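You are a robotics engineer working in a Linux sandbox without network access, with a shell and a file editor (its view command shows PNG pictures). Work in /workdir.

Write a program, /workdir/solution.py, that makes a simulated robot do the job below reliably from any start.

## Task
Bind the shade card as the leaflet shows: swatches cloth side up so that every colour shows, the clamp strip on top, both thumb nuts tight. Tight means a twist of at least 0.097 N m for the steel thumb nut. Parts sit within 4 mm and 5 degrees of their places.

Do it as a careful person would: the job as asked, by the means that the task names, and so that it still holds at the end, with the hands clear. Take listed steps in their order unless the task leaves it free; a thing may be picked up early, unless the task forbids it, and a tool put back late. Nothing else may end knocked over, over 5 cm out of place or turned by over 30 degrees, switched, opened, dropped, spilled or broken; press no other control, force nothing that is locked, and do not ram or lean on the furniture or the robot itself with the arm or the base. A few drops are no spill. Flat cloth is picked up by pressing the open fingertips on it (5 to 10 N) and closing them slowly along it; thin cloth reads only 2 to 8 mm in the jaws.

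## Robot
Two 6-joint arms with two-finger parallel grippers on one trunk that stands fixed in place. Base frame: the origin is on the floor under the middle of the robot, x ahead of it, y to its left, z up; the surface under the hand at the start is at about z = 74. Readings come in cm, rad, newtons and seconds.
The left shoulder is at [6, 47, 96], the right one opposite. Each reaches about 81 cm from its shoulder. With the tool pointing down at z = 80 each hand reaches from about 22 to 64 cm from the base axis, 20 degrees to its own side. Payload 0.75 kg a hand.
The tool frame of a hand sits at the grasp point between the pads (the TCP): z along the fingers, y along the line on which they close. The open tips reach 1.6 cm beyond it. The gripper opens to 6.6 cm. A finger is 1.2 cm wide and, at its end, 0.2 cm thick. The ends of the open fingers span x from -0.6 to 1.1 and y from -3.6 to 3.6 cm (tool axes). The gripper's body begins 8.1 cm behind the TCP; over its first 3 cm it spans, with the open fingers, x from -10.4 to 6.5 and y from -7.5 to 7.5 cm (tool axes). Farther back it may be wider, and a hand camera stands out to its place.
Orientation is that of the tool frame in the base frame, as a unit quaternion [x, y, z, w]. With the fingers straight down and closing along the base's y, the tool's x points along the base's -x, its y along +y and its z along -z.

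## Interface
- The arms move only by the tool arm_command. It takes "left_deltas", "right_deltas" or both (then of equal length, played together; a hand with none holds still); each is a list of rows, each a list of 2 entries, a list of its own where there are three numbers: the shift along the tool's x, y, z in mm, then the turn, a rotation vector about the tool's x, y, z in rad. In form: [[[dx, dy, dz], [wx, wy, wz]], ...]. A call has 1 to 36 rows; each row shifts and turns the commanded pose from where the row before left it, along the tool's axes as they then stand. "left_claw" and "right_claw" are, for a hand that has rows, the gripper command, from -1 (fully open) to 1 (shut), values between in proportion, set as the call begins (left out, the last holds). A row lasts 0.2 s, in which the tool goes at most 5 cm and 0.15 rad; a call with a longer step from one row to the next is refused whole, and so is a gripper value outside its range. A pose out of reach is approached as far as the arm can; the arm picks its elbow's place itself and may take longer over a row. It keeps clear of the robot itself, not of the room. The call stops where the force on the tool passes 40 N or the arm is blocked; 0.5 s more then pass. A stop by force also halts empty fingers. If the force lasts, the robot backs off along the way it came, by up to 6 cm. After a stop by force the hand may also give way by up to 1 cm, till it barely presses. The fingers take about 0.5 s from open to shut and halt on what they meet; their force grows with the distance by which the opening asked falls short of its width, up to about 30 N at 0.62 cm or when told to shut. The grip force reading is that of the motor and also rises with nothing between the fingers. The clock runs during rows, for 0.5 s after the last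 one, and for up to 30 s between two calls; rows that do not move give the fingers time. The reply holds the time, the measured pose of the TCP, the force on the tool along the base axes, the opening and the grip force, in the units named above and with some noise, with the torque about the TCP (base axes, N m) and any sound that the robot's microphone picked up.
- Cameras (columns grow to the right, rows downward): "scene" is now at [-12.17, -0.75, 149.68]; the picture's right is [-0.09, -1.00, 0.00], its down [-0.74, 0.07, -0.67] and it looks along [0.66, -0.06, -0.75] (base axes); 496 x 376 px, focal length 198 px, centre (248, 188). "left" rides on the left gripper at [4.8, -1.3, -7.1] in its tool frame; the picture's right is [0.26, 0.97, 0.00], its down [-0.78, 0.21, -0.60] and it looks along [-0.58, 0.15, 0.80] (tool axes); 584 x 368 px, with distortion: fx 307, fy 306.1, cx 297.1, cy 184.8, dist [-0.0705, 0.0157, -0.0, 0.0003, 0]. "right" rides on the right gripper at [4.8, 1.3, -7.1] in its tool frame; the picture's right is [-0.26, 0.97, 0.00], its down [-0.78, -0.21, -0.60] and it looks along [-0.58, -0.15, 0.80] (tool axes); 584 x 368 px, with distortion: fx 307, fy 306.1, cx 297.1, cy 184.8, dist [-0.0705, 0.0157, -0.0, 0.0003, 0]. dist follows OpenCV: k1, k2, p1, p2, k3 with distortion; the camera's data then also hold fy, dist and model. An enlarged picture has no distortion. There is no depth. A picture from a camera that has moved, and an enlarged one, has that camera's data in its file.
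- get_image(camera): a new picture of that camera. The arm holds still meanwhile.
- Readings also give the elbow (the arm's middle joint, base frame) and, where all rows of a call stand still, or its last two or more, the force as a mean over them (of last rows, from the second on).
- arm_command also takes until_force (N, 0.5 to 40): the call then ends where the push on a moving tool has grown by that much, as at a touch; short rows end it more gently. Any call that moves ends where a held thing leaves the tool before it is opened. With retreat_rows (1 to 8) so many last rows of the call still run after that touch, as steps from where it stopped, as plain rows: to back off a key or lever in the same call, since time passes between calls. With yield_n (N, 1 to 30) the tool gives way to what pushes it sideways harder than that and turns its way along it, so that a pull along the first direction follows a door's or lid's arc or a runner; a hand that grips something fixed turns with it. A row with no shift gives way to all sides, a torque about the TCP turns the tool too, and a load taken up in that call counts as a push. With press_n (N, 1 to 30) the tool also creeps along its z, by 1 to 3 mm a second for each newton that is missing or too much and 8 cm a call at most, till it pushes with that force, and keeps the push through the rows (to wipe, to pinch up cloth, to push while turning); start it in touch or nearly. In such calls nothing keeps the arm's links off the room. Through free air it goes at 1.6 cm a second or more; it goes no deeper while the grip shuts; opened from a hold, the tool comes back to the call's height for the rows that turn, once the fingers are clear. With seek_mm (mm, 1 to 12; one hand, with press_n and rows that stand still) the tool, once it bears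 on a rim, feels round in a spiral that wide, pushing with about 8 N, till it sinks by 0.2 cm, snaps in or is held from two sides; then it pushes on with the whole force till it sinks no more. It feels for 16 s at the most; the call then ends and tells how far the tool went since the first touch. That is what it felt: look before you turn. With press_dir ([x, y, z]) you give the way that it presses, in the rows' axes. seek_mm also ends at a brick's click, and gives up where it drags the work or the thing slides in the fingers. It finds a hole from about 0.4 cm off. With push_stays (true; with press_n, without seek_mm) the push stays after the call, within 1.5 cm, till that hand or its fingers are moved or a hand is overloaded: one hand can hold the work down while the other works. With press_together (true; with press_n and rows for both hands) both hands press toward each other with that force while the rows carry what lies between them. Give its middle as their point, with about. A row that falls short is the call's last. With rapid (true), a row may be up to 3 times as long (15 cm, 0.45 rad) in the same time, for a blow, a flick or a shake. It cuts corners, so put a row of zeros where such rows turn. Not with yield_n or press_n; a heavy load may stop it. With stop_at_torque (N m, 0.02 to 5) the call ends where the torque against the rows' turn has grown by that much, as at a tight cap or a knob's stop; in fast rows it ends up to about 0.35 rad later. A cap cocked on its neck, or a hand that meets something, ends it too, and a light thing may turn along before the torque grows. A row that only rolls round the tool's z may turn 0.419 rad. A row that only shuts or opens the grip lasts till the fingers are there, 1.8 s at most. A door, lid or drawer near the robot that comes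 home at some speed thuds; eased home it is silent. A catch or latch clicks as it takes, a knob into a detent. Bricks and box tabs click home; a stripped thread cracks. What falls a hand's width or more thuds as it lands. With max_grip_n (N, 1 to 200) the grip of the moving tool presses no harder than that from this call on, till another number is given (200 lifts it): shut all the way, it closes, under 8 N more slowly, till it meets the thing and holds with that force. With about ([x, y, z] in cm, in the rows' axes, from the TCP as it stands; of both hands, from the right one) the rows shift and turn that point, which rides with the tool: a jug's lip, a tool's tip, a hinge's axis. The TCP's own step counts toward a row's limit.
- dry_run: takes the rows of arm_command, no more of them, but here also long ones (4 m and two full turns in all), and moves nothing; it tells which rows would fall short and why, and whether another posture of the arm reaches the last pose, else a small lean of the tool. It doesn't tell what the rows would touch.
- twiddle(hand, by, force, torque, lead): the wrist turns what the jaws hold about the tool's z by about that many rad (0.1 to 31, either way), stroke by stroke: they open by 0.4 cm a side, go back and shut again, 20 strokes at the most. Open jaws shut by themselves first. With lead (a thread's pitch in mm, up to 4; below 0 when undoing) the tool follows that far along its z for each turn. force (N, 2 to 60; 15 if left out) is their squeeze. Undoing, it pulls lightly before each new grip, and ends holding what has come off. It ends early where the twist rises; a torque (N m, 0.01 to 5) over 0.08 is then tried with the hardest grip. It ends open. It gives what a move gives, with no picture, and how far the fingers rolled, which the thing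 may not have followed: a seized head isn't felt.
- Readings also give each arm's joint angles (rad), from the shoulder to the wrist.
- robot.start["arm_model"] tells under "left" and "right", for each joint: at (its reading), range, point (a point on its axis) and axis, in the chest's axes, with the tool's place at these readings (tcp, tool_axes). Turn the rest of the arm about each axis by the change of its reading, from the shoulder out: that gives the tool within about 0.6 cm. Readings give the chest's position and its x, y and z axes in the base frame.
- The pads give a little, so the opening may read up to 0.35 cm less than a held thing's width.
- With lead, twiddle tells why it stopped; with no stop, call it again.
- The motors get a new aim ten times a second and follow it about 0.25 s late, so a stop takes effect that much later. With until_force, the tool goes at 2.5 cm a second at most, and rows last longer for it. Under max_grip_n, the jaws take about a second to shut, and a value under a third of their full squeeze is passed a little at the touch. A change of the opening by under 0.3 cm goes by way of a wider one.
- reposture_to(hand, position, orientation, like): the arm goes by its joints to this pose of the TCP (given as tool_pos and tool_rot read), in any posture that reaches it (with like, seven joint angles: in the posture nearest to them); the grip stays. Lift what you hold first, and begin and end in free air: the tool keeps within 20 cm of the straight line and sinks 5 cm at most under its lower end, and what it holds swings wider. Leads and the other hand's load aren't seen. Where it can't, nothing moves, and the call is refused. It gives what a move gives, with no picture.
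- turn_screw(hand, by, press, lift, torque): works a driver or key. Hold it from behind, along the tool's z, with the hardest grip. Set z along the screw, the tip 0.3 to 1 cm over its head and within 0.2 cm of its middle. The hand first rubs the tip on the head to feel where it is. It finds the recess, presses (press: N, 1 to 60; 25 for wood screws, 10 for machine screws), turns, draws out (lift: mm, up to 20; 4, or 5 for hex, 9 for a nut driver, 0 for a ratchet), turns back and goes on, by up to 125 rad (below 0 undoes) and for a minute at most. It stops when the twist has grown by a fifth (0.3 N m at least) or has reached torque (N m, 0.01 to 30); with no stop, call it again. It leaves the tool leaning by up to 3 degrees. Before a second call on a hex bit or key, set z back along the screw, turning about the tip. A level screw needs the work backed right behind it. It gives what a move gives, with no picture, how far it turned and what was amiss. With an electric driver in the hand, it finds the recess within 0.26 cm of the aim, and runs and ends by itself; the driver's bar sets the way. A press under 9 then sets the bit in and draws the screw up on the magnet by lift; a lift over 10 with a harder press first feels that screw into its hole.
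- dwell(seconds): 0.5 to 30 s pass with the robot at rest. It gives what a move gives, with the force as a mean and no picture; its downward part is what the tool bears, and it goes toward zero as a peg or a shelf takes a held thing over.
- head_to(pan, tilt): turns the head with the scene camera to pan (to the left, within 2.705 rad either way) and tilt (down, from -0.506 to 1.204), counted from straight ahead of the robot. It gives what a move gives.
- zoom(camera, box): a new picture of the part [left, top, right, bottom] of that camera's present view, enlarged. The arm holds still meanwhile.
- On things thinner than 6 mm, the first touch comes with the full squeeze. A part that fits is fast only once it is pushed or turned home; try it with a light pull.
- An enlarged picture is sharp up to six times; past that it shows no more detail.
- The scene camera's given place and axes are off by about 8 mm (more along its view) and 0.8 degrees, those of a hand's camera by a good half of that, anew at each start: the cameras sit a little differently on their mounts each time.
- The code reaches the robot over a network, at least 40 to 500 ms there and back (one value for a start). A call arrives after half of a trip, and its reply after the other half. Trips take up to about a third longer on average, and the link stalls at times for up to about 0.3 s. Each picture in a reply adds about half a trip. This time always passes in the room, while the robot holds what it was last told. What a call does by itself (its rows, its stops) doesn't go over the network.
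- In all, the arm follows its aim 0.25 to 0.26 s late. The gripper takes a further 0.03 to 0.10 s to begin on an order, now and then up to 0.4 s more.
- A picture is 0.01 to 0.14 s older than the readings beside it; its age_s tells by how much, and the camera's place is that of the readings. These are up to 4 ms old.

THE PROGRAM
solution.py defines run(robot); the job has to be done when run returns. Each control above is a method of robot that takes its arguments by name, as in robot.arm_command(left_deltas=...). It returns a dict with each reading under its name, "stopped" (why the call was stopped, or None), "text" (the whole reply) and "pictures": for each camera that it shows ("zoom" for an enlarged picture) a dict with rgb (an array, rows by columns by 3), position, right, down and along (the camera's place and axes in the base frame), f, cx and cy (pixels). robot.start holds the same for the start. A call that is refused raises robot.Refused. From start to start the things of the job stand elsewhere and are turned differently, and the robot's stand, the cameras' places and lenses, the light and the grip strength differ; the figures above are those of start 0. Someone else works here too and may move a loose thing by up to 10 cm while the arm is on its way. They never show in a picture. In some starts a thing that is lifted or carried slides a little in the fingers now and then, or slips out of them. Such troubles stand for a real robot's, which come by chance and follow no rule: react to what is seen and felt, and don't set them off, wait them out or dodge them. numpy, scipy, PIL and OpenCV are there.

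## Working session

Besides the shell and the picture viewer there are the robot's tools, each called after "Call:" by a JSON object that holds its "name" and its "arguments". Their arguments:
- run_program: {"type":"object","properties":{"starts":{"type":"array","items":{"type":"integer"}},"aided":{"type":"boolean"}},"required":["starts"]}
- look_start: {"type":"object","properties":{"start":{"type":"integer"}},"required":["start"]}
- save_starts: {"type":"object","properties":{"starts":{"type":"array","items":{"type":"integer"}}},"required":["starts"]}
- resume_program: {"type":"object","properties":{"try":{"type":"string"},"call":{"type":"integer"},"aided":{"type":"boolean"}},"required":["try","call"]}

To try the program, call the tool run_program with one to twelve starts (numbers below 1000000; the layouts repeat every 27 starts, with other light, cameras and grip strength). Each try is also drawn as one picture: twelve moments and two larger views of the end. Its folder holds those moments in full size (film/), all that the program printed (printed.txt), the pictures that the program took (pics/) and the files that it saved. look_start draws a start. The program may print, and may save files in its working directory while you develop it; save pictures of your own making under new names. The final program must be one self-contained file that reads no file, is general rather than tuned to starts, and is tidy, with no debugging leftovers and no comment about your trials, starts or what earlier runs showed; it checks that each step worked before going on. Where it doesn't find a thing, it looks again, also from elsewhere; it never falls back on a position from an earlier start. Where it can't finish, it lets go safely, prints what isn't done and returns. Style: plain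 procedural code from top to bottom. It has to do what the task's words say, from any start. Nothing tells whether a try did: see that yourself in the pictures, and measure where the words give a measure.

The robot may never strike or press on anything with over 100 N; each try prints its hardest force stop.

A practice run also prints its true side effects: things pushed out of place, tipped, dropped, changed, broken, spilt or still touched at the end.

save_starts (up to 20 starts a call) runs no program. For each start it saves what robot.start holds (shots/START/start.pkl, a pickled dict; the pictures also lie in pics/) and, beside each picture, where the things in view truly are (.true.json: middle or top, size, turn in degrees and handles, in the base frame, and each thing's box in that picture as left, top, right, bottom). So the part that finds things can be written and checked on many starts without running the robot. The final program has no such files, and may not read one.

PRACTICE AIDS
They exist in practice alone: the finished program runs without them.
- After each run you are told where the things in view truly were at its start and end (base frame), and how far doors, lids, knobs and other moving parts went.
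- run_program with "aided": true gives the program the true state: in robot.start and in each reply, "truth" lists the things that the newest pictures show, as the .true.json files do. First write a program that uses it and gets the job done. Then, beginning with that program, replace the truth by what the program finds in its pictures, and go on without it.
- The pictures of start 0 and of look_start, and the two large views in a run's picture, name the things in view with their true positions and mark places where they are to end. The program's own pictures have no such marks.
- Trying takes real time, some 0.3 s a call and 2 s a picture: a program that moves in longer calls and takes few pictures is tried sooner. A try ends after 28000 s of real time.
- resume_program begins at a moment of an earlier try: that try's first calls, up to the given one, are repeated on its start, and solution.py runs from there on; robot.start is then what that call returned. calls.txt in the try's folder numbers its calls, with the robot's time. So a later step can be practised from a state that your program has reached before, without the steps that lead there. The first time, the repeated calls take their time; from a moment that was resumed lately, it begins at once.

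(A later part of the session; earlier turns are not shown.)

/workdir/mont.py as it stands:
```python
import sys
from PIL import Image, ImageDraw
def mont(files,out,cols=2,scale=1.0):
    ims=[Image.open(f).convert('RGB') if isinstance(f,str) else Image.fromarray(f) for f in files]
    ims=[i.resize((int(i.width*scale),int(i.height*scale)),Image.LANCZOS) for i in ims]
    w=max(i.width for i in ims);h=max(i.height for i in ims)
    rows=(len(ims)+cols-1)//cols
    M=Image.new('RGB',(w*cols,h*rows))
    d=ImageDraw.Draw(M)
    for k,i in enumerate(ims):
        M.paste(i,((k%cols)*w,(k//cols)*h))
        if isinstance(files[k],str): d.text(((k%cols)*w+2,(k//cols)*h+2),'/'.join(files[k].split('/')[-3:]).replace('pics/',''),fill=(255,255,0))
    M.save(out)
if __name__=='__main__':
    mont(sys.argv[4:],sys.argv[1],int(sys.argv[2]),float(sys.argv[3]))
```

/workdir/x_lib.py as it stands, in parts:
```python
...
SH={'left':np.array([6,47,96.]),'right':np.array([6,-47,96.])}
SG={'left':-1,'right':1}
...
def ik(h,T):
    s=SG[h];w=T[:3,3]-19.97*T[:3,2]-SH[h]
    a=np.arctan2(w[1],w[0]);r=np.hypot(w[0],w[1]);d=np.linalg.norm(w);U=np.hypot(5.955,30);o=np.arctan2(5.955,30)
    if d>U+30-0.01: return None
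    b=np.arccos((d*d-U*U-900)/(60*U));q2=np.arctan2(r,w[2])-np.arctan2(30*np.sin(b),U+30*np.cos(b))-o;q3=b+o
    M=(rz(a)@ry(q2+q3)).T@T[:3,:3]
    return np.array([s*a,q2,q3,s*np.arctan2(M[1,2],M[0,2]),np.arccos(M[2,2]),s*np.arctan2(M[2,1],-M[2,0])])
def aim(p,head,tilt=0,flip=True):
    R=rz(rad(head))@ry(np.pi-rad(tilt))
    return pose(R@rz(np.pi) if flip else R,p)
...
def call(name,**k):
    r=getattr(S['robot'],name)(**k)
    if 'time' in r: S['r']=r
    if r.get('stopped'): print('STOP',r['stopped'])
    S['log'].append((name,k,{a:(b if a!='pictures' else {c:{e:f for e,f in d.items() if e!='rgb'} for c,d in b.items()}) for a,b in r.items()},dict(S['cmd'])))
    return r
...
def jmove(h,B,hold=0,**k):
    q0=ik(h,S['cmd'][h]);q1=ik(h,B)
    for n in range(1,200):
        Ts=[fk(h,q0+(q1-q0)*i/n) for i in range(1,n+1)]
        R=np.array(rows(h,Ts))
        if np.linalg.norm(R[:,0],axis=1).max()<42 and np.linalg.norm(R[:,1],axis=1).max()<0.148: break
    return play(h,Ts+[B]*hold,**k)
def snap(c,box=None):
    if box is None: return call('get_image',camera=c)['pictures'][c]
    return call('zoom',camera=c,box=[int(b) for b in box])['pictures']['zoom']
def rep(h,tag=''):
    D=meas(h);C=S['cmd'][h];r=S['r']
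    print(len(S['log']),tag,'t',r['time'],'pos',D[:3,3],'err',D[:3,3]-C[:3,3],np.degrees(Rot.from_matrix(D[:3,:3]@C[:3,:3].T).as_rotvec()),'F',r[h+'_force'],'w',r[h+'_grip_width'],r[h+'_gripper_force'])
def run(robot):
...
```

View /workdir/m.png

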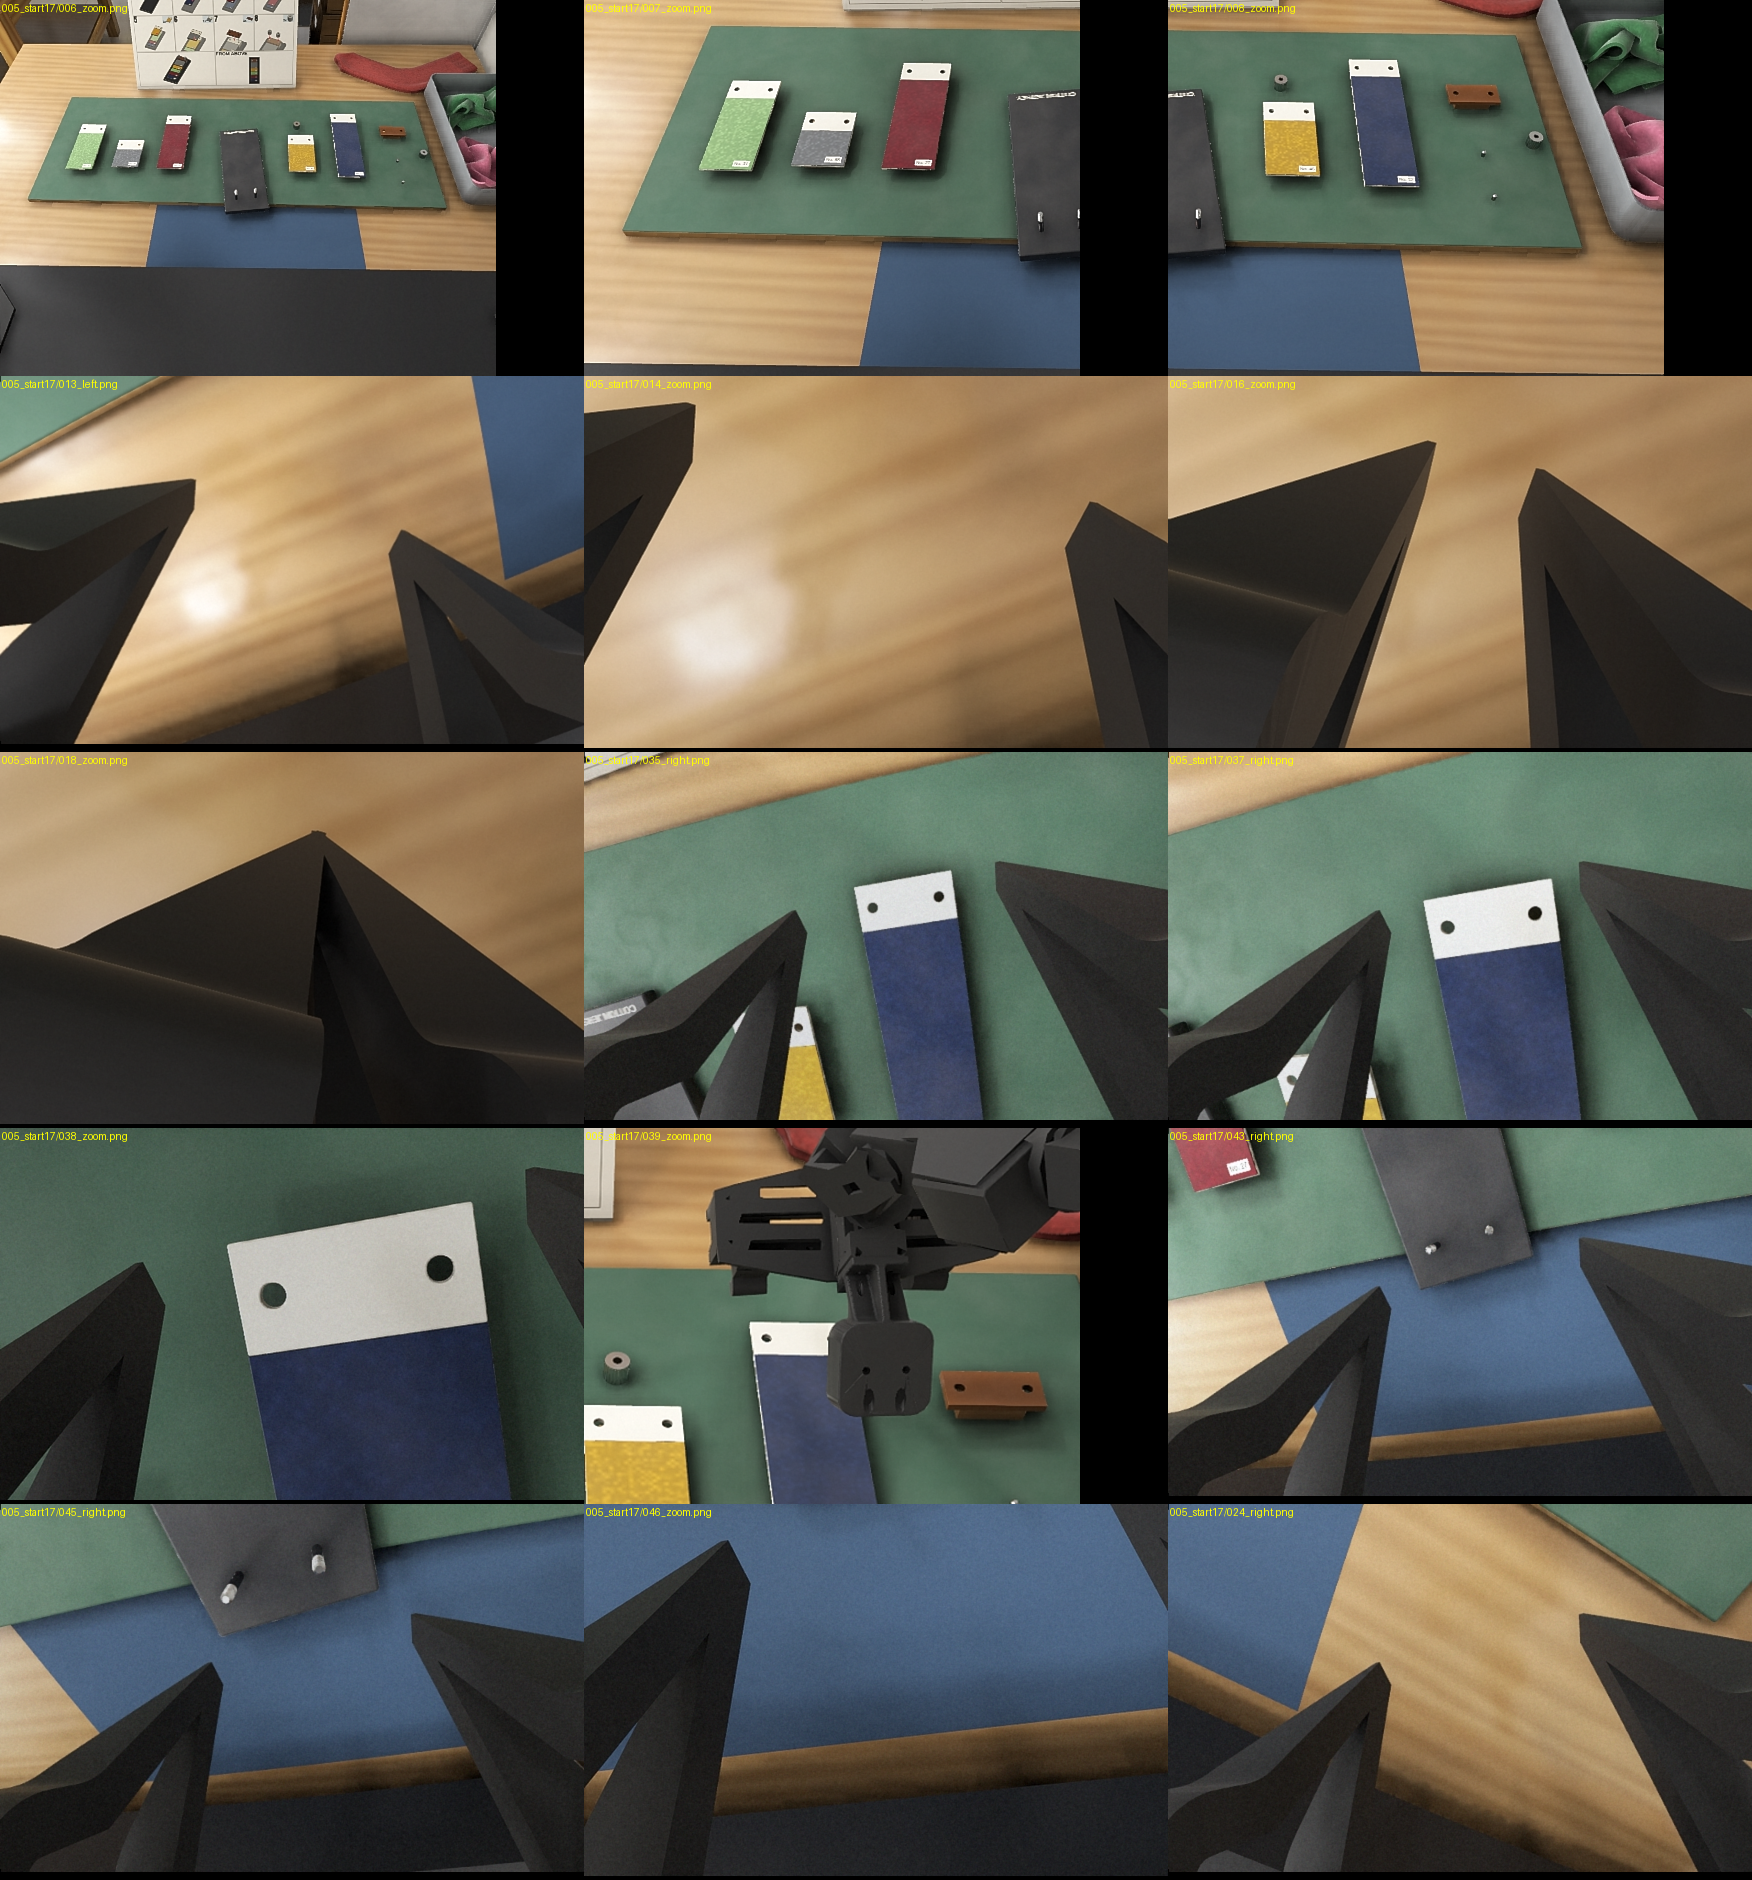

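```bash
cd /workdir
python3 - <<'E'
import pickle, numpy as np, cv2
from scipy.spatial.transform import Rotation as Rot
from mont import mont
np.set_printoptions(precision=4,suppress=True,linewidth=150)
ims=[]
for h in ['left','right']:
    A=[];B=[];I=[]
    for s in range(27):
        d=pickle.load(open(f'shots/{s}/start.pkl','rb'))
        p=d['pictures'][h]
        R=Rot.from_quat(d[h+'_tool_rot']).as_matrix()
        A.append(R.T@(p['position']-d[h+'_tool_pos']));B.append(R.T@np.array([p['right'],p['down'],p['along']]).T);I.append(p['rgb'])
    print(h,np.mean(A,0),np.std(A,0));print(np.mean(B,0),np.std(B,0).max())
    ims.append(np.mean(I,0).astype(np.uint8))
mont(ims,'m.png',2,1.3)
E
```

```text
left [ 4.8045 -1.2814 -7.0925] [0.0964 0.0772 0.0213]
[[ 0.2561 -0.7755 -0.5771]
 [ 0.9666  0.2051  0.1533]
 [-0.0005 -0.5971  0.8022]] 0.0012138989508486888
right [ 4.7998  1.2769 -7.147 ] [0.0245 0.0192 0.0169]
[[-0.2564 -0.7757 -0.5766]
 [ 0.9666 -0.2058 -0.1529]
 [-0.     -0.5965  0.8026]] 0.001060996378810445
```

View /workdir/m.png

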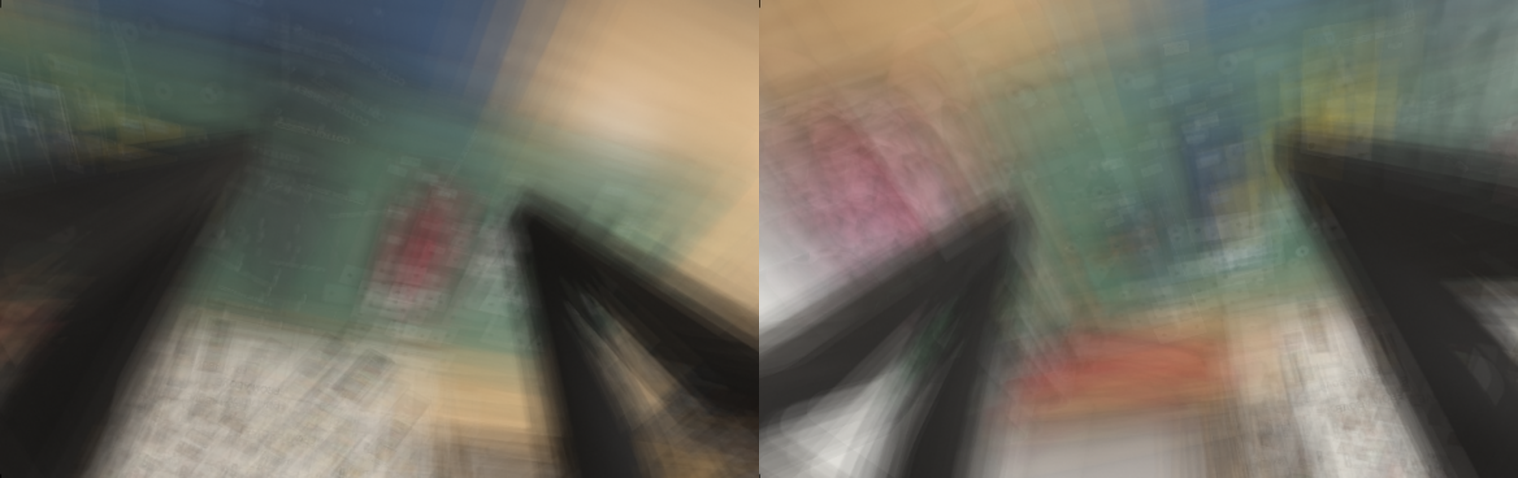

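```bash
cd /workdir && sed -i "s/^S={}/S={}\n_LOG=open('log.txt','w')\ndef print(*a):\n    _LOG.write(' '.join(str(x) for x in a)+'\\\\n');_LOG.flush()/" x_lib.py && cat > e2.py <<'E'
def main():
    jmove('left',aim([27,42,96],-20,0,False))
    jmove('right',aim([27,-42,96],20,0,False))
    call('head_to',pan=0,tilt=0.9)
    p=snap('scene');f=p['f']
    snap('scene',[248-0.6*f,188-0.21*f,248+0.04*f,188+0.275*f])
    snap('scene',[248-0.06*f,188-0.21*f,248+0.58*f,188+0.275*f])
    for h in SH:
        snap(h);snap(h,[120,60,470,280])
    for h,y,y2 in (('left',23,33),('right',-17,-27)):
        s=SG[h]
        P=[([44,y,88],0,0,False),([46,y,86],0,15,False),([44,y2,86],0,0,False),([46,y-s*5,88],s*50,0,False),([52,y-s*8,88],s*90,0,False),([56,y2-s*4,88],s*140,0,False),
           ([58,y2,88],0,10,True),([56,y2,88],0,28,True),([56,y,88],0,28,True),([56,y,85],0,28,True),([56,y+1,85],0,28,True),([56,y,85],0,28,True),([56,y-1,85],0,28,True),([56,y,85],0,28,True),([57,y,85],0,28,True),([56,y,85],0,28,True),([56,y,85],-s*10,28,True),([56,y,85],0,28,True),([54,y,88],0,45,True),([52,y,92],-s*20,20,True),([44,y,88],0,0,False)]
        for a in P:
            T=aim(*a)
            if ik(h,T) is None: print('unreach',a);continue
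            jmove(h,T,hold=2);rep(h);snap(h)
        jmove(h,aim([27,-s*42,96],s*20,0,False))
    call('head_to',pan=1.5,tilt=0)
E
cat x_lib.py e2.py > solution.py
```

```text
(no output)
```

Call:
{"name": "run_program", "arguments": {"starts": [2,10,23,21], "aided": true}}

```text
start 2: the program ran to its end; ended at 95 s after 97 calls; force stops 0; side effects: none; picture: runs/006_start2/film.png
truly, at the start (base frame, cm): shade card base middle [57.4, 0.8, 77.3], turned -83.0 degrees; blue swatch middle [55.0, -22.0, 76.6], turned -90.0 degrees; red swatch middle [55.0, 17.5, 76.6], turned -90.0 degrees; green swatch middle [53.0, 37.5, 76.6], turned -90.0 degrees; yellow swatch middle [52.0, -11.5, 76.6], turned -90.0 degrees; grey swatch middle [51.0, 27.5, 76.6], turned -90.0 degrees; clamp strip middle [59.0, -33.0, 76.6], turned -90.0 degrees; steel thumb nut middle [37.5, -35.7, 74.7], turned 88.0 degrees; steel thumb nut middle [67.8, -17.4, 75.9], turned -56.0 degrees; swatch board middle [55.0, 3.0, 75.2], turned -90.0 degrees; pink face towel middle [44.4, -52.6, 76.3], its own corners [[52.6, -52.9, 75.7], [50.3, -60.6, 74.7], [46.8, -62.8, 75.8], [36.8, -45.2, 81.9]], 38% lying open
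truly, at the end (base frame, cm): shade card base middle [57.4, 0.8, 77.3], turned -83.0 degrees; blue swatch middle [55.0, -22.0, 76.6], turned -90.0 degrees; red swatch middle [55.0, 17.5, 76.6], turned -90.0 degrees; green swatch middle [53.0, 37.5, 76.6], turned -90.0 degrees; yellow swatch middle [52.0, -11.5, 76.6], turned -90.0 degrees; grey swatch middle [51.0, 27.5, 76.6], turned -90.0 degrees; clamp strip middle [59.0, -33.0, 76.6], turned -90.0 degrees; steel thumb nut middle [37.5, -35.7, 74.7], turned 88.0 degrees; steel thumb nut middle [67.8, -17.4, 75.9], turned -56.0 degrees; pink face towel middle [44.4, -52.6, 76.3], its own corners [[52.6, -52.9, 75.7], [50.3, -60.6, 74.7], [46.8, -62.8, 75.8], [36.8, -45.2, 81.9]], 38% lying open; towel basket middle [54.5, -53.6, 77.0], turned -90.0 degrees; green face towel middle [63.2, -54.0, 76.9], its own corners [[57.7, -46.2, 75.7], [62.2, -53.4, 74.7], [71.9, -62.7, 79.5], [63.5, -44.5, 76.9]], 29% lying open

start 10: the program ran to its end; ended at 107 s after 97 calls; force stops 0; side effects: none; picture: runs/006_start10/film.png
truly, at the start (base frame, cm): shade card base middle [37.4, 1.0, 77.2], turned 96.0 degrees; blue swatch middle [55.0, -22.0, 76.6], turned -90.0 degrees; red swatch middle [55.0, 17.5, 76.6], turned -90.0 degrees; green swatch middle [53.0, 37.5, 76.6], turned -90.0 degrees; yellow swatch middle [52.0, -11.5, 76.6], turned -90.0 degrees; grey swatch middle [51.0, 27.5, 76.6], turned -90.0 degrees; clamp strip middle [59.0, -33.0, 76.6], turned -90.0 degrees; steel thumb nut middle [61.4, -40.4, 75.9], turned -163.0 degrees; steel thumb nut middle [37.2, -31.3, 74.7], turned -89.0 degrees; swatch board middle [55.0, 3.0, 75.2], turned -90.0 degrees; pink face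 towel middle [44.4, -52.6, 76.3], its own corners [[52.6, -52.9, 75.7], [50.3, -60.6, 74.7], [46.8, -62.8, 75.8], [36.8, -45.2, 81.9]], 38% lying open
truly, at the end (base frame, cm): shade card base middle [37.4, 1.0, 77.2], turned 96.0 degrees; blue swatch middle [55.0, -22.0, 76.6], turned -90.0 degrees; red swatch middle [55.0, 17.5, 76.6], turned -90.0 degrees; green swatch middle [53.0, 37.5, 76.6], turned -90.0 degrees; yellow swatch middle [52.0, -11.5, 76.6], turned -90.0 degrees; grey swatch middle [51.0, 27.5, 76.6], turned -90.0 degrees; clamp strip middle [59.0, -33.0, 76.6], turned -90.0 degrees; steel thumb nut middle [61.4, -40.4, 75.9], turned -163.0 degrees; steel thumb nut middle [37.2, -31.3, 74.7], turned -89.0 degrees; pink face towel middle [44.4, -52.6, 76.3], its own corners [[52.6, -52.9, 75.7], [50.3, -60.6, 74.7], [46.8, -62.8, 75.8], [36.8, -45.2, 81.9]], 38% lying open; towel basket middle [54.5, -53.6, 77.0], turned -90.0 degrees; green face towel middle [63.2, -54.0, 76.9], its own corners [[57.7, -46.2, 75.7], [62.2, -53.4, 74.7], [71.9, -62.7, 79.5], [63.5, -44.5, 76.9]], 29% lying open

start 23: the program ran to its end; ended at 104 s after 97 calls; force stops 0; side effects: none; picture: runs/006_start23/film.png
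truly, at the start (base frame, cm): shade card base middle [36.9, -1.6, 77.1], turned 19.0 degrees; blue swatch middle [55.0, -22.0, 76.6], turned -90.0 degrees; red swatch middle [55.0, 17.5, 76.6], turned -90.0 degrees; green swatch middle [53.0, 37.5, 76.6], turned -90.0 degrees; yellow swatch middle [52.0, -11.5, 76.6], turned -90.0 degrees; grey swatch middle [51.0, 27.5, 76.6], turned -90.0 degrees; clamp strip middle [59.0, -33.0, 76.6], turned -90.0 degrees; steel thumb nut middle [37.4, -34.4, 74.7], turned 167.0 degrees; steel thumb nut middle [51.2, -29.3, 75.9], turned 91.0 degrees; swatch board middle [55.0, 3.0, 75.2], turned -90.0 degrees; pink face towel middle [44.4, -52.6, 76.3], its own corners [[52.6, -52.9, 75.7], [50.3, -60.6, 74.7], [46.8, -62.8, 75.8], [36.8, -45.2, 81.9]], 38% lying open
truly, at the end (base frame, cm): blue swatch middle [55.0, -22.0, 76.6], turned -90.0 degrees; red swatch middle [55.0, 17.5, 76.6], turned -90.0 degrees; green swatch middle [53.0, 37.5, 76.6], turned -90.0 degrees; yellow swatch middle [52.0, -11.5, 76.6], turned -90.0 degrees; grey swatch middle [51.0, 27.5, 76.6], turned -90.0 degrees; clamp strip middle [59.0, -33.0, 76.6], turned -90.0 degrees; steel thumb nut middle [37.4, -34.4, 74.7], turned 167.0 degrees; steel thumb nut middle [51.2, -29.3, 75.9], turned 91.0 degrees; pink face towel middle [44.4, -52.6, 76.3], its own corners [[52.6, -52.9, 75.7], [50.3, -60.6, 74.7], [46.8, -62.8, 75.8], [36.8, -45.2, 81.9]], 38% lying open; towel basket middle [54.5, -53.6, 77.0], turned -90.0 degrees; green face towel middle [63.2, -54.0, 76.9], its own corners [[57.7, -46.2, 75.7], [62.2, -53.4, 74.7], [71.9, -62.7, 79.5], [63.5, -44.5, 76.9]], 29% lying open

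start 21: the program ran to its end; ended at 96 s after 97 calls; force stops 0; side effects: none; picture: runs/006_start21/film.png
truly, at the start (base frame, cm): shade card base middle [55.0, 3.0, 77.3], turned -90.0 degrees; blue swatch middle [55.0, -22.0, 76.6], turned -90.0 degrees; red swatch middle [55.0, 17.5, 76.6], turned -90.0 degrees; green swatch middle [53.0, 37.5, 76.6], turned -90.0 degrees; yellow swatch middle [52.0, -11.5, 76.6], turned -90.0 degrees; grey swatch middle [51.0, 27.5, 76.6], turned -90.0 degrees; clamp strip middle [59.0, -33.0, 76.6], turned -90.0 degrees; steel thumb nut middle [50.2, -34.0, 75.9], turned -101.0 degrees; steel thumb nut middle [36.7, -32.1, 74.7], turned -66.0 degrees; swatch board middle [55.0, 3.0, 75.2], turned -90.0 degrees; pink face towel middle [44.4, -52.6, 76.3], its own corners [[52.6, -52.9, 75.7], [50.3, -60.6, 74.7], [46.8, -62.8, 75.8], [36.8, -45.2, 81.9]], 38% lying open
truly, at the end (base frame, cm): shade card base middle [55.0, 3.0, 77.3], turned -90.0 degrees; blue swatch middle [55.0, -22.0, 76.6], turned -90.0 degrees; red swatch middle [55.0, 17.5, 76.6], turned -90.0 degrees; green swatch middle [53.0, 37.5, 76.6], turned -90.0 degrees; yellow swatch middle [52.0, -11.5, 76.6], turned -90.0 degrees; grey swatch middle [51.0, 27.5, 76.6], turned -90.0 degrees; clamp strip middle [59.0, -33.0, 76.6], turned -90.0 degrees; steel thumb nut middle [50.2, -34.0, 75.9], turned -101.0 degrees; steel thumb nut middle [36.7, -32.1, 74.7], turned -66.0 degrees; pink face towel middle [44.4, -52.6, 76.3], its own corners [[52.6, -52.9, 75.7], [50.3, -60.6, 74.7], [46.8, -62.8, 75.8], [36.8, -45.2, 81.9]], 38% lying open; towel basket middle [54.5, -53.6, 77.0], turned -90.0 degrees; green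 face towel middle [63.2, -54.0, 76.9], its own corners [[57.7, -46.2, 75.7], [62.2, -53.4, 74.7], [71.9, -62.7, 79.5], [63.5, -44.5, 76.9]], 29% lying open
```

```bash
cd /workdir; tail -qn1 runs/006*/log.txt; grep -h -E "STOP|unreach" runs/006*/log.txt
```

```text
real 110.00166177749634
real 100.664311170578
real 104.73328590393066
real 112.42086744308472
```

```bash
cd /workdir && cat > dl.py <<'E'
import glob,json,pickle,numpy as np
from PIL import Image
def loadpic(f):
    d=json.load(open(f[:-4]+'.json'))
    d={k:(np.array(v) if isinstance(v,list) else v) for k,v in d.items()}
    d['rgb']=np.array(Image.open(f).convert('RGB'));d['file']=f
    return d
def pics(run): return [f for f in sorted(glob.glob(run+'/pics/*.png'),key=lambda f:int(f.split('/')[-1].split('_')[0])) if not f.split('/')[-1].startswith('000')]
def loadrun(run):
    log=pickle.load(open(run+'/log.pkl','rb'));fs=pics(run);out=[];r=None
    for e in log:
        if 'time' in e[2]: r=e[2]
        if e[0] in('zoom','get_image'):
            p=loadpic(fs[len(out)]);p['r']=r;p['cam']=e[1]['camera'];p['truth']=e[2].get('truth');p['cmd']=e[3];out.append(p)
    return out
E
python3 - <<'E'
from dl import *
from mont import mont
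a=pics('runs/006_start2');b=pics('runs/006_start10')
mont([a[1],a[2],b[2],a[3],a[4],a[6]],'m.png',3)
E
```

```text
(no output)
```

View /workdir/m.png

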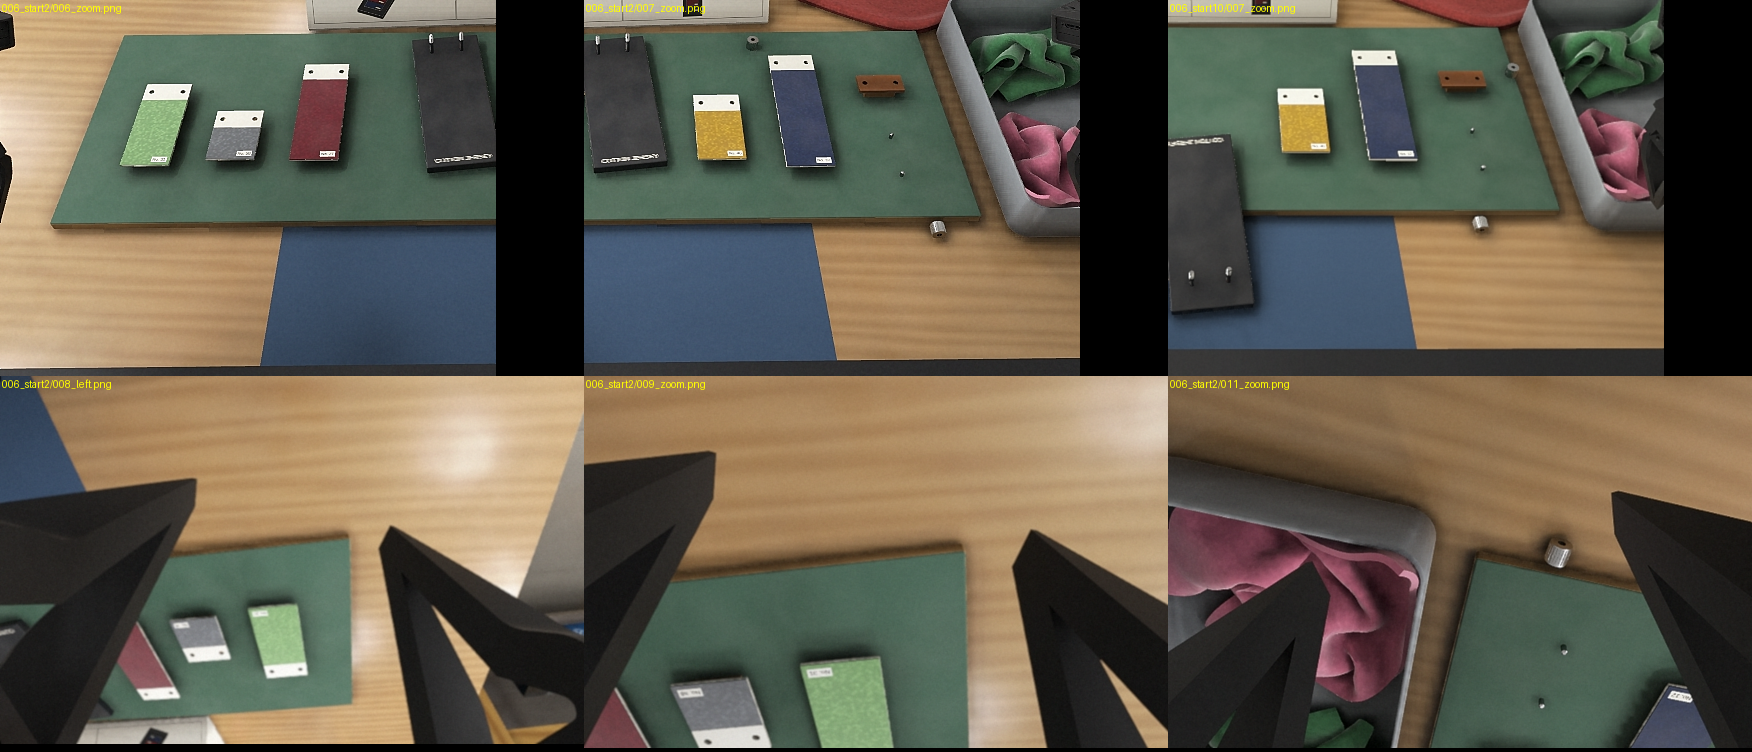

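```bash
cd /workdir && cat > v0.py <<'E'
import numpy as np, cv2
from scipy.spatial.transform import Rotation as Rot
np.set_printoptions(precision=2,suppress=True,linewidth=170)
inv=np.linalg.inv
def pose(R,p): T=np.eye(4);T[:3,:3]=R;T[:3,3]=p;return T
def rz(a): return Rot.from_rotvec([0,0,a]).as_matrix()
def ry(a): return Rot.from_rotvec([0,a,0]).as_matrix()
def small(v): return pose(Rot.from_rotvec(v[3:]).as_matrix(),v[:3])
def vec(T): return np.r_[T[:3,3],Rot.from_matrix(T[:3,:3]).as_rotvec()]
def ap(T,P): return np.asarray(P,float)@T[:3,:3].T+T[:3,3]
def campose(p): return pose(Rot.from_matrix(np.array([p['right'],p['down'],p['along']]).T).as_matrix(),p['position'])
def mount(h):
    s=1 if h=='right' else -1
    return pose(Rot.from_matrix([[-s*0.2563,-0.7756,-0.5768],[0.9666,-s*0.2056,-s*0.153],[0,-0.5967,0.8025]]).as_matrix(),[4.8,s*1.277,-7.14])
def project(p,X):
    x=X[...,:2]/np.maximum(X[...,2:],0.5)
    if p.get('dist') is not None:
        r=np.minimum((x**2).sum(-1,keepdims=True),2);x=x*(1+p['dist'][0]*r+p['dist'][1]*r*r)
    return x*[p['f'],p.get('fy',p['f'])]+[p['cx']-0.5,p['cy']-0.5]
def sample(img,uv):
    uv=np.asarray(uv,np.float32)
    return cv2.remap(img,uv[...,0],uv[...,1],cv2.INTER_LINEAR,borderMode=cv2.BORDER_REPLICATE)
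def edge(a,b,out,n,trim=0.08):
    t=np.linspace(trim,1-trim,n)[:,None];a=np.array(a,float);b=np.array(b,float)
    d=(b-a)/np.linalg.norm(b-a)
    return np.hstack([a+t*(b-a),np.tile(d,(n,1)),np.tile(out,(n,1))])
def ring(c,r,sign,n):
    a=np.arange(n)*2*np.pi/n;u=np.c_[np.cos(a),np.sin(a),0*a]
    return np.hstack([c+r*u,np.cross([0,0,1],u),sign*u])
def normals(p,T,M):
    uv=project(p,ap(T,M[:,:3]));t=project(p,ap(T,M[:,:3]+0.01*M[:,3:6]))-uv;o=project(p,ap(T,M[:,:3]+0.01*M[:,6:9]))-uv
    n=np.c_[-t[:,1],t[:,0]];n/=np.linalg.norm(n,axis=1,keepdims=True)+1e-12
    return uv,n*np.sign((n*o).sum(1))[:,None]
def search(p,uv,n,R,scale=25):
    if 'soft' not in p: p['soft']=cv2.GaussianBlur(p['rgb'].astype(np.float32),(0,0),0.8)
    k=np.arange(-R-1.5,R+1.51,0.5);t=np.c_[-n[:,1],n[:,0]]
    g=uv[:,None]+k[None,:,None]*n[:,None]
    c=sum(sample(p['soft'],g+j*t[:,None]) for j in(-1.5,0,1.5))/3
    d=np.tanh(np.linalg.norm(c-c[:,:3].mean(1,keepdims=True),axis=2)/(2*scale))
    G=np.linalg.norm(c[:,2:]-c[:,:-2],axis=2);k=k[1:-1]
    first=np.argmax(d[:,2:]-d[:,:-2],1)
    idx=np.arange(len(k))[None]
    j=np.argmax(G*((idx>=first[:,None]-1)&(idx<=first[:,None]+4)),1).clip(1,len(k)-2);i=np.arange(len(uv))
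    a,b,e=G[i,j-1],G[i,j],G[i,j+1]
    off=k[j]+0.25*np.clip((e-a)/np.maximum(2*b-a-e,1e-6),-2,2)
    H,W=p['rgb'].shape[:2]
    ok=(b>4)&(uv[:,0]>4)&(uv[:,0]<W-5)&(uv[:,1]>4)&(uv[:,1]<H-5)
    return off,ok,c[:,:3].mean(1)
def fit(p,M,T,sig,reaches=(8,5,3,2),T0=None,accept=None):
    T0=T if T0 is None else T0
    for R in reaches:
        uv,n=normals(p,T,M);off,ok,ins=search(p,uv,n,R);tgt=uv+off[:,None]*n
        if accept is not None: ok&=accept(uv,ins)
        for it in range(5):
            uv=project(p,ap(T,M[:,:3]));r=((tgt-uv)*n).sum(1)
            J=np.stack([((project(p,ap(T@small(np.eye(6)[i]*1e-4),M[:,:3]))-uv)*n).sum(1)/1e-4 for i in range(6)],1)
            w=ok/(1+(r/max(0.3,R*0.6/(1+it)))**2)
            W=np.diag(1/np.array(sig)**2)
            T=T@small(np.linalg.solve(J.T@(w[:,None]*J)+W,J.T@(w*r)-W@vec(inv(T0)@T)))
    return T,dict(tgt=tgt,n=n,r=r,ok=ok,good=ok&(abs(r)<0.8))
E
cat > fing.py <<'E'
from v0 import *
from dl import *
from scipy.optimize import least_squares
from mont import mont
def fingers(g,w):
    xa,xb,zb,xc,dc,td,xe,de,w0=g
    M=[]
    for s in(-1,1):
        y=w/2+w0
        A=[xa,s*y,1.6];B=[xb,s*y,zb];C=[xc,s*(y+dc),-4];D=[xa,s*(y+td),1.6];E=[xe,s*(y+de),-2]
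        M+=[edge(A,B,[0,0,1],12,0.2),edge(B,C,[-1,0,0],25,0.04),edge(D,E,[1,s,0],25,0.06)]
    return np.vstack(M)
def coarse(p,M,T):
    L=np.log(cv2.GaussianBlur(p['rgb'].max(2).astype(np.float32),(0,0),1.5)+10).clip(0,np.log(110))
    best=(-1e9,);z=p['f']/307
    for dz in(-0.8,-0.4,0,0.4,0.8):
      for dx in np.arange(-0.9,0.91,0.1):
        for dy in np.arange(-0.9,0.91,0.1):
            U=small([dx,dy,dz,0,0,0])@T;uv,n=normals(p,U,M)
            s=(sample(L,(uv+4*z*n)[None])-sample(L,(uv-4*z*n)[None])).sum()
            if s>best[0]:best=(s,U)
    return best[1]
if __name__=='__main__':
    p=loadpic('runs/005_start17/pics/013_left.png');Mo=mount('left')
    def back(u,v,ax,val):
        d=np.r_[cv2.undistortPoints(np.array([[[u,v]]],float),np.array([[307,0,297.1],[0,306.1,184.8],[0,0,1]]),p['dist'])[0,0],1];d=Mo[:3,:3]@d
        return Mo[:3,3]+d*(val-Mo[ax,3])/d[ax]
    pts=[(196,104),(194,133),(75,368),(190,102),(0,127),(402,154),(389,177),(418,368),(406,155),(584,254)]
    def res(x):
        M=fingers([x[0],-x[0],1.6,x[1],0,0.2,x[2],x[3],0],6.6);uv=project(p,ap(inv(Mo@small(np.r_[x[4:7],0,0,0])),M[:,:3]));o=[];i=0
        for f in(0,5):
            for (a,b),n in(((0,1),12),((1,2),25),((3,4),25)):
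                A=np.array(pts[f+a]);B=np.array(pts[f+b]);t=(B-A)/np.linalg.norm(B-A);o+=list((uv[i:i+n]-A)@[-t[1],t[0]]);i+=n
        return np.r_[o,x[4:7]*3]
    s=least_squares(res,[0.5,-2,1.5,1.5,0,0,0]);x=s.x;print(x,np.std(s.fun))
    g=np.array([x[0],-x[0],1.6,x[1],0,0.2,x[2],x[3],0])
    obs=[];cams={}
    for s in range(27):
        d=pickle.load(open(f'shots/{s}/start.pkl','rb'))
        for h in('left','right'): obs.append([(s,h),d['pictures'][h],d[h+'_grip_width']])
    for s in(17,44):
        for p in loadrun(f'runs/005_start{s}')[4:14]:
            w=p['r'][p['cam']+'_grip_width']
            if w>1: obs.append([(s,p['cam']),p,w])
    for k,p,w in obs:
        if k not in cams: cams[k]=coarse(p,fingers(g,w),inv(mount(k[1])))
    keys=list(cams)
    for it in range(3):
        D=[]
        for k,p,w in obs:
            T,i=fit(p,fingers(g,w),cams[k],[.3,.3,.3,.008,.008,.008],T0=inv(mount(k[1])),accept=lambda uv,c:c.max(1)<80)
            i['use']=i['ok']&(abs(i['r'])<(3 if it==0 else 1.5));D.append(i)
            if w>6 and 'dist' in p:cams[k]=T
        def res(x):
            o=[]
            for (k,p,w),i in zip(obs,D):
                j=9+6*keys.index(k);T=inv(mount(k[1])@small(x[j:j+6]))
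                o.append(((i['tgt']-project(p,ap(T,fingers(x[:9],w)[:,:3])))*i['n']).sum(1)[i['use']])
            return np.r_[np.concatenate(o),0.5*(x[9:].reshape(-1,6)/[.3,.3,.3,.008,.008,.008]).ravel()]
        import scipy.sparse as sp
        rows=[]
        for (k,p,w),i in zip(obs,D):
            m=np.zeros((i['use'].sum(),9+6*len(keys)),bool);m[:,:9]=1;j=9+6*keys.index(k);m[:,j:j+6]=1;rows.append(m)
        rows.append(np.eye(9+6*len(keys),dtype=bool)[9:]);SP=np.vstack(rows)
        x=np.r_[g,np.concatenate([vec(inv(mount(k[1]))@inv(cams[k])) for k in keys])]
        from scipy.optimize._numdiff import approx_derivative
        for n in range(4):
            r=res(x);J=approx_derivative(res,x,method='2-point',abs_step=1e-6,sparsity=sp.csr_matrix(SP)).toarray();x=x-np.linalg.lstsq(J,r,rcond=None)[0]
        g=x[:9];V=x[9:].reshape(-1,6)
        for k,v in zip(keys,V):cams[k]=inv(mount(k[1])@small(v))
        print(np.round(g,3).tolist(),np.std(res(x)),[int(i['use'].sum()) for i in D])
    V=V*[1,1,1,57.3,57.3,57.3];print(V.mean(0),V.std(0),abs(V).max(0))
    pickle.dump((g,cams),open('fing.pkl','wb'))
E
time python3 fing.py
```

```text
[ 0.5  -1.6   1.55  0.9  -0.01  0.08  0.29] 2.1370702608107717
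[0.775, -0.229, 1.64, -1.677, 0.218, 0.132, 1.605, 1.404, 0.022] 0.8612256974140664 [109, 105, 109, 106, 105, 106, 100, 103, 82, 107, 96, 109, 106, 108, 98, 107, 99, 109, 99, 101, 105, 107, 65, 103, 108, 104, 106, 77, 97, 107, 110, 105, 106, 111, 107, 112, 107, 97, 111, 108, 91, 107, 107, 109, 108, 107, 107, 100, 107, 105, 99, 99, 101, 106, 93, 105, 71, 52, 92, 106, 74, 79, 71, 107, 62, 48, 85, 74, 29, 52]
[0.78, -0.221, 1.597, -2.121, 0.494, 0.175, 1.518, 1.708, 0.017] 0.42704372130579354 [112, 109, 115, 108, 100, 106, 104, 104, 94, 108, 103, 107, 114, 113, 99, 110, 98, 112, 109, 114, 103, 116, 85, 110, 112, 110, 122, 82, 99, 111, 107, 107, 115, 123, 111, 118, 108, 104, 113, 114, 93, 106, 108, 116, 107, 113, 119, 111, 109, 114, 99, 119, 110, 108, 96, 112, 70, 70, 95, 116, 74, 82, 101, 117, 68, 66, 73, 67, 25, 62]
[0.808, -0.179, 1.607, -2.191, 0.559, 0.204, 1.526, 1.799, -0.007] 0.20114251950169396 [124, 123, 120, 114, 109, 117, 118, 119, 104, 122, 115, 121, 120, 121, 102, 121, 110, 121, 117, 122, 111, 120, 110, 123, 123, 120, 123, 86, 103, 120, 117, 118, 120, 122, 123, 122, 118, 115, 124, 123, 103, 121, 116, 124, 119, 121, 122, 113, 117, 118, 106, 120, 121, 122, 104, 123, 75, 88, 95, 115, 70, 94, 104, 121, 65, 93, 99, 113, 58, 94]
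[-0.03 -0.04  0.04 -0.02 -0.07  0.  ] [0.24 0.26 0.47 0.26 0.31 0.29] [0.47 0.6  1.05 0.67 1.02 0.86]
real	0m16.779s
user	0m18.128s
sys	0m0.408s
```

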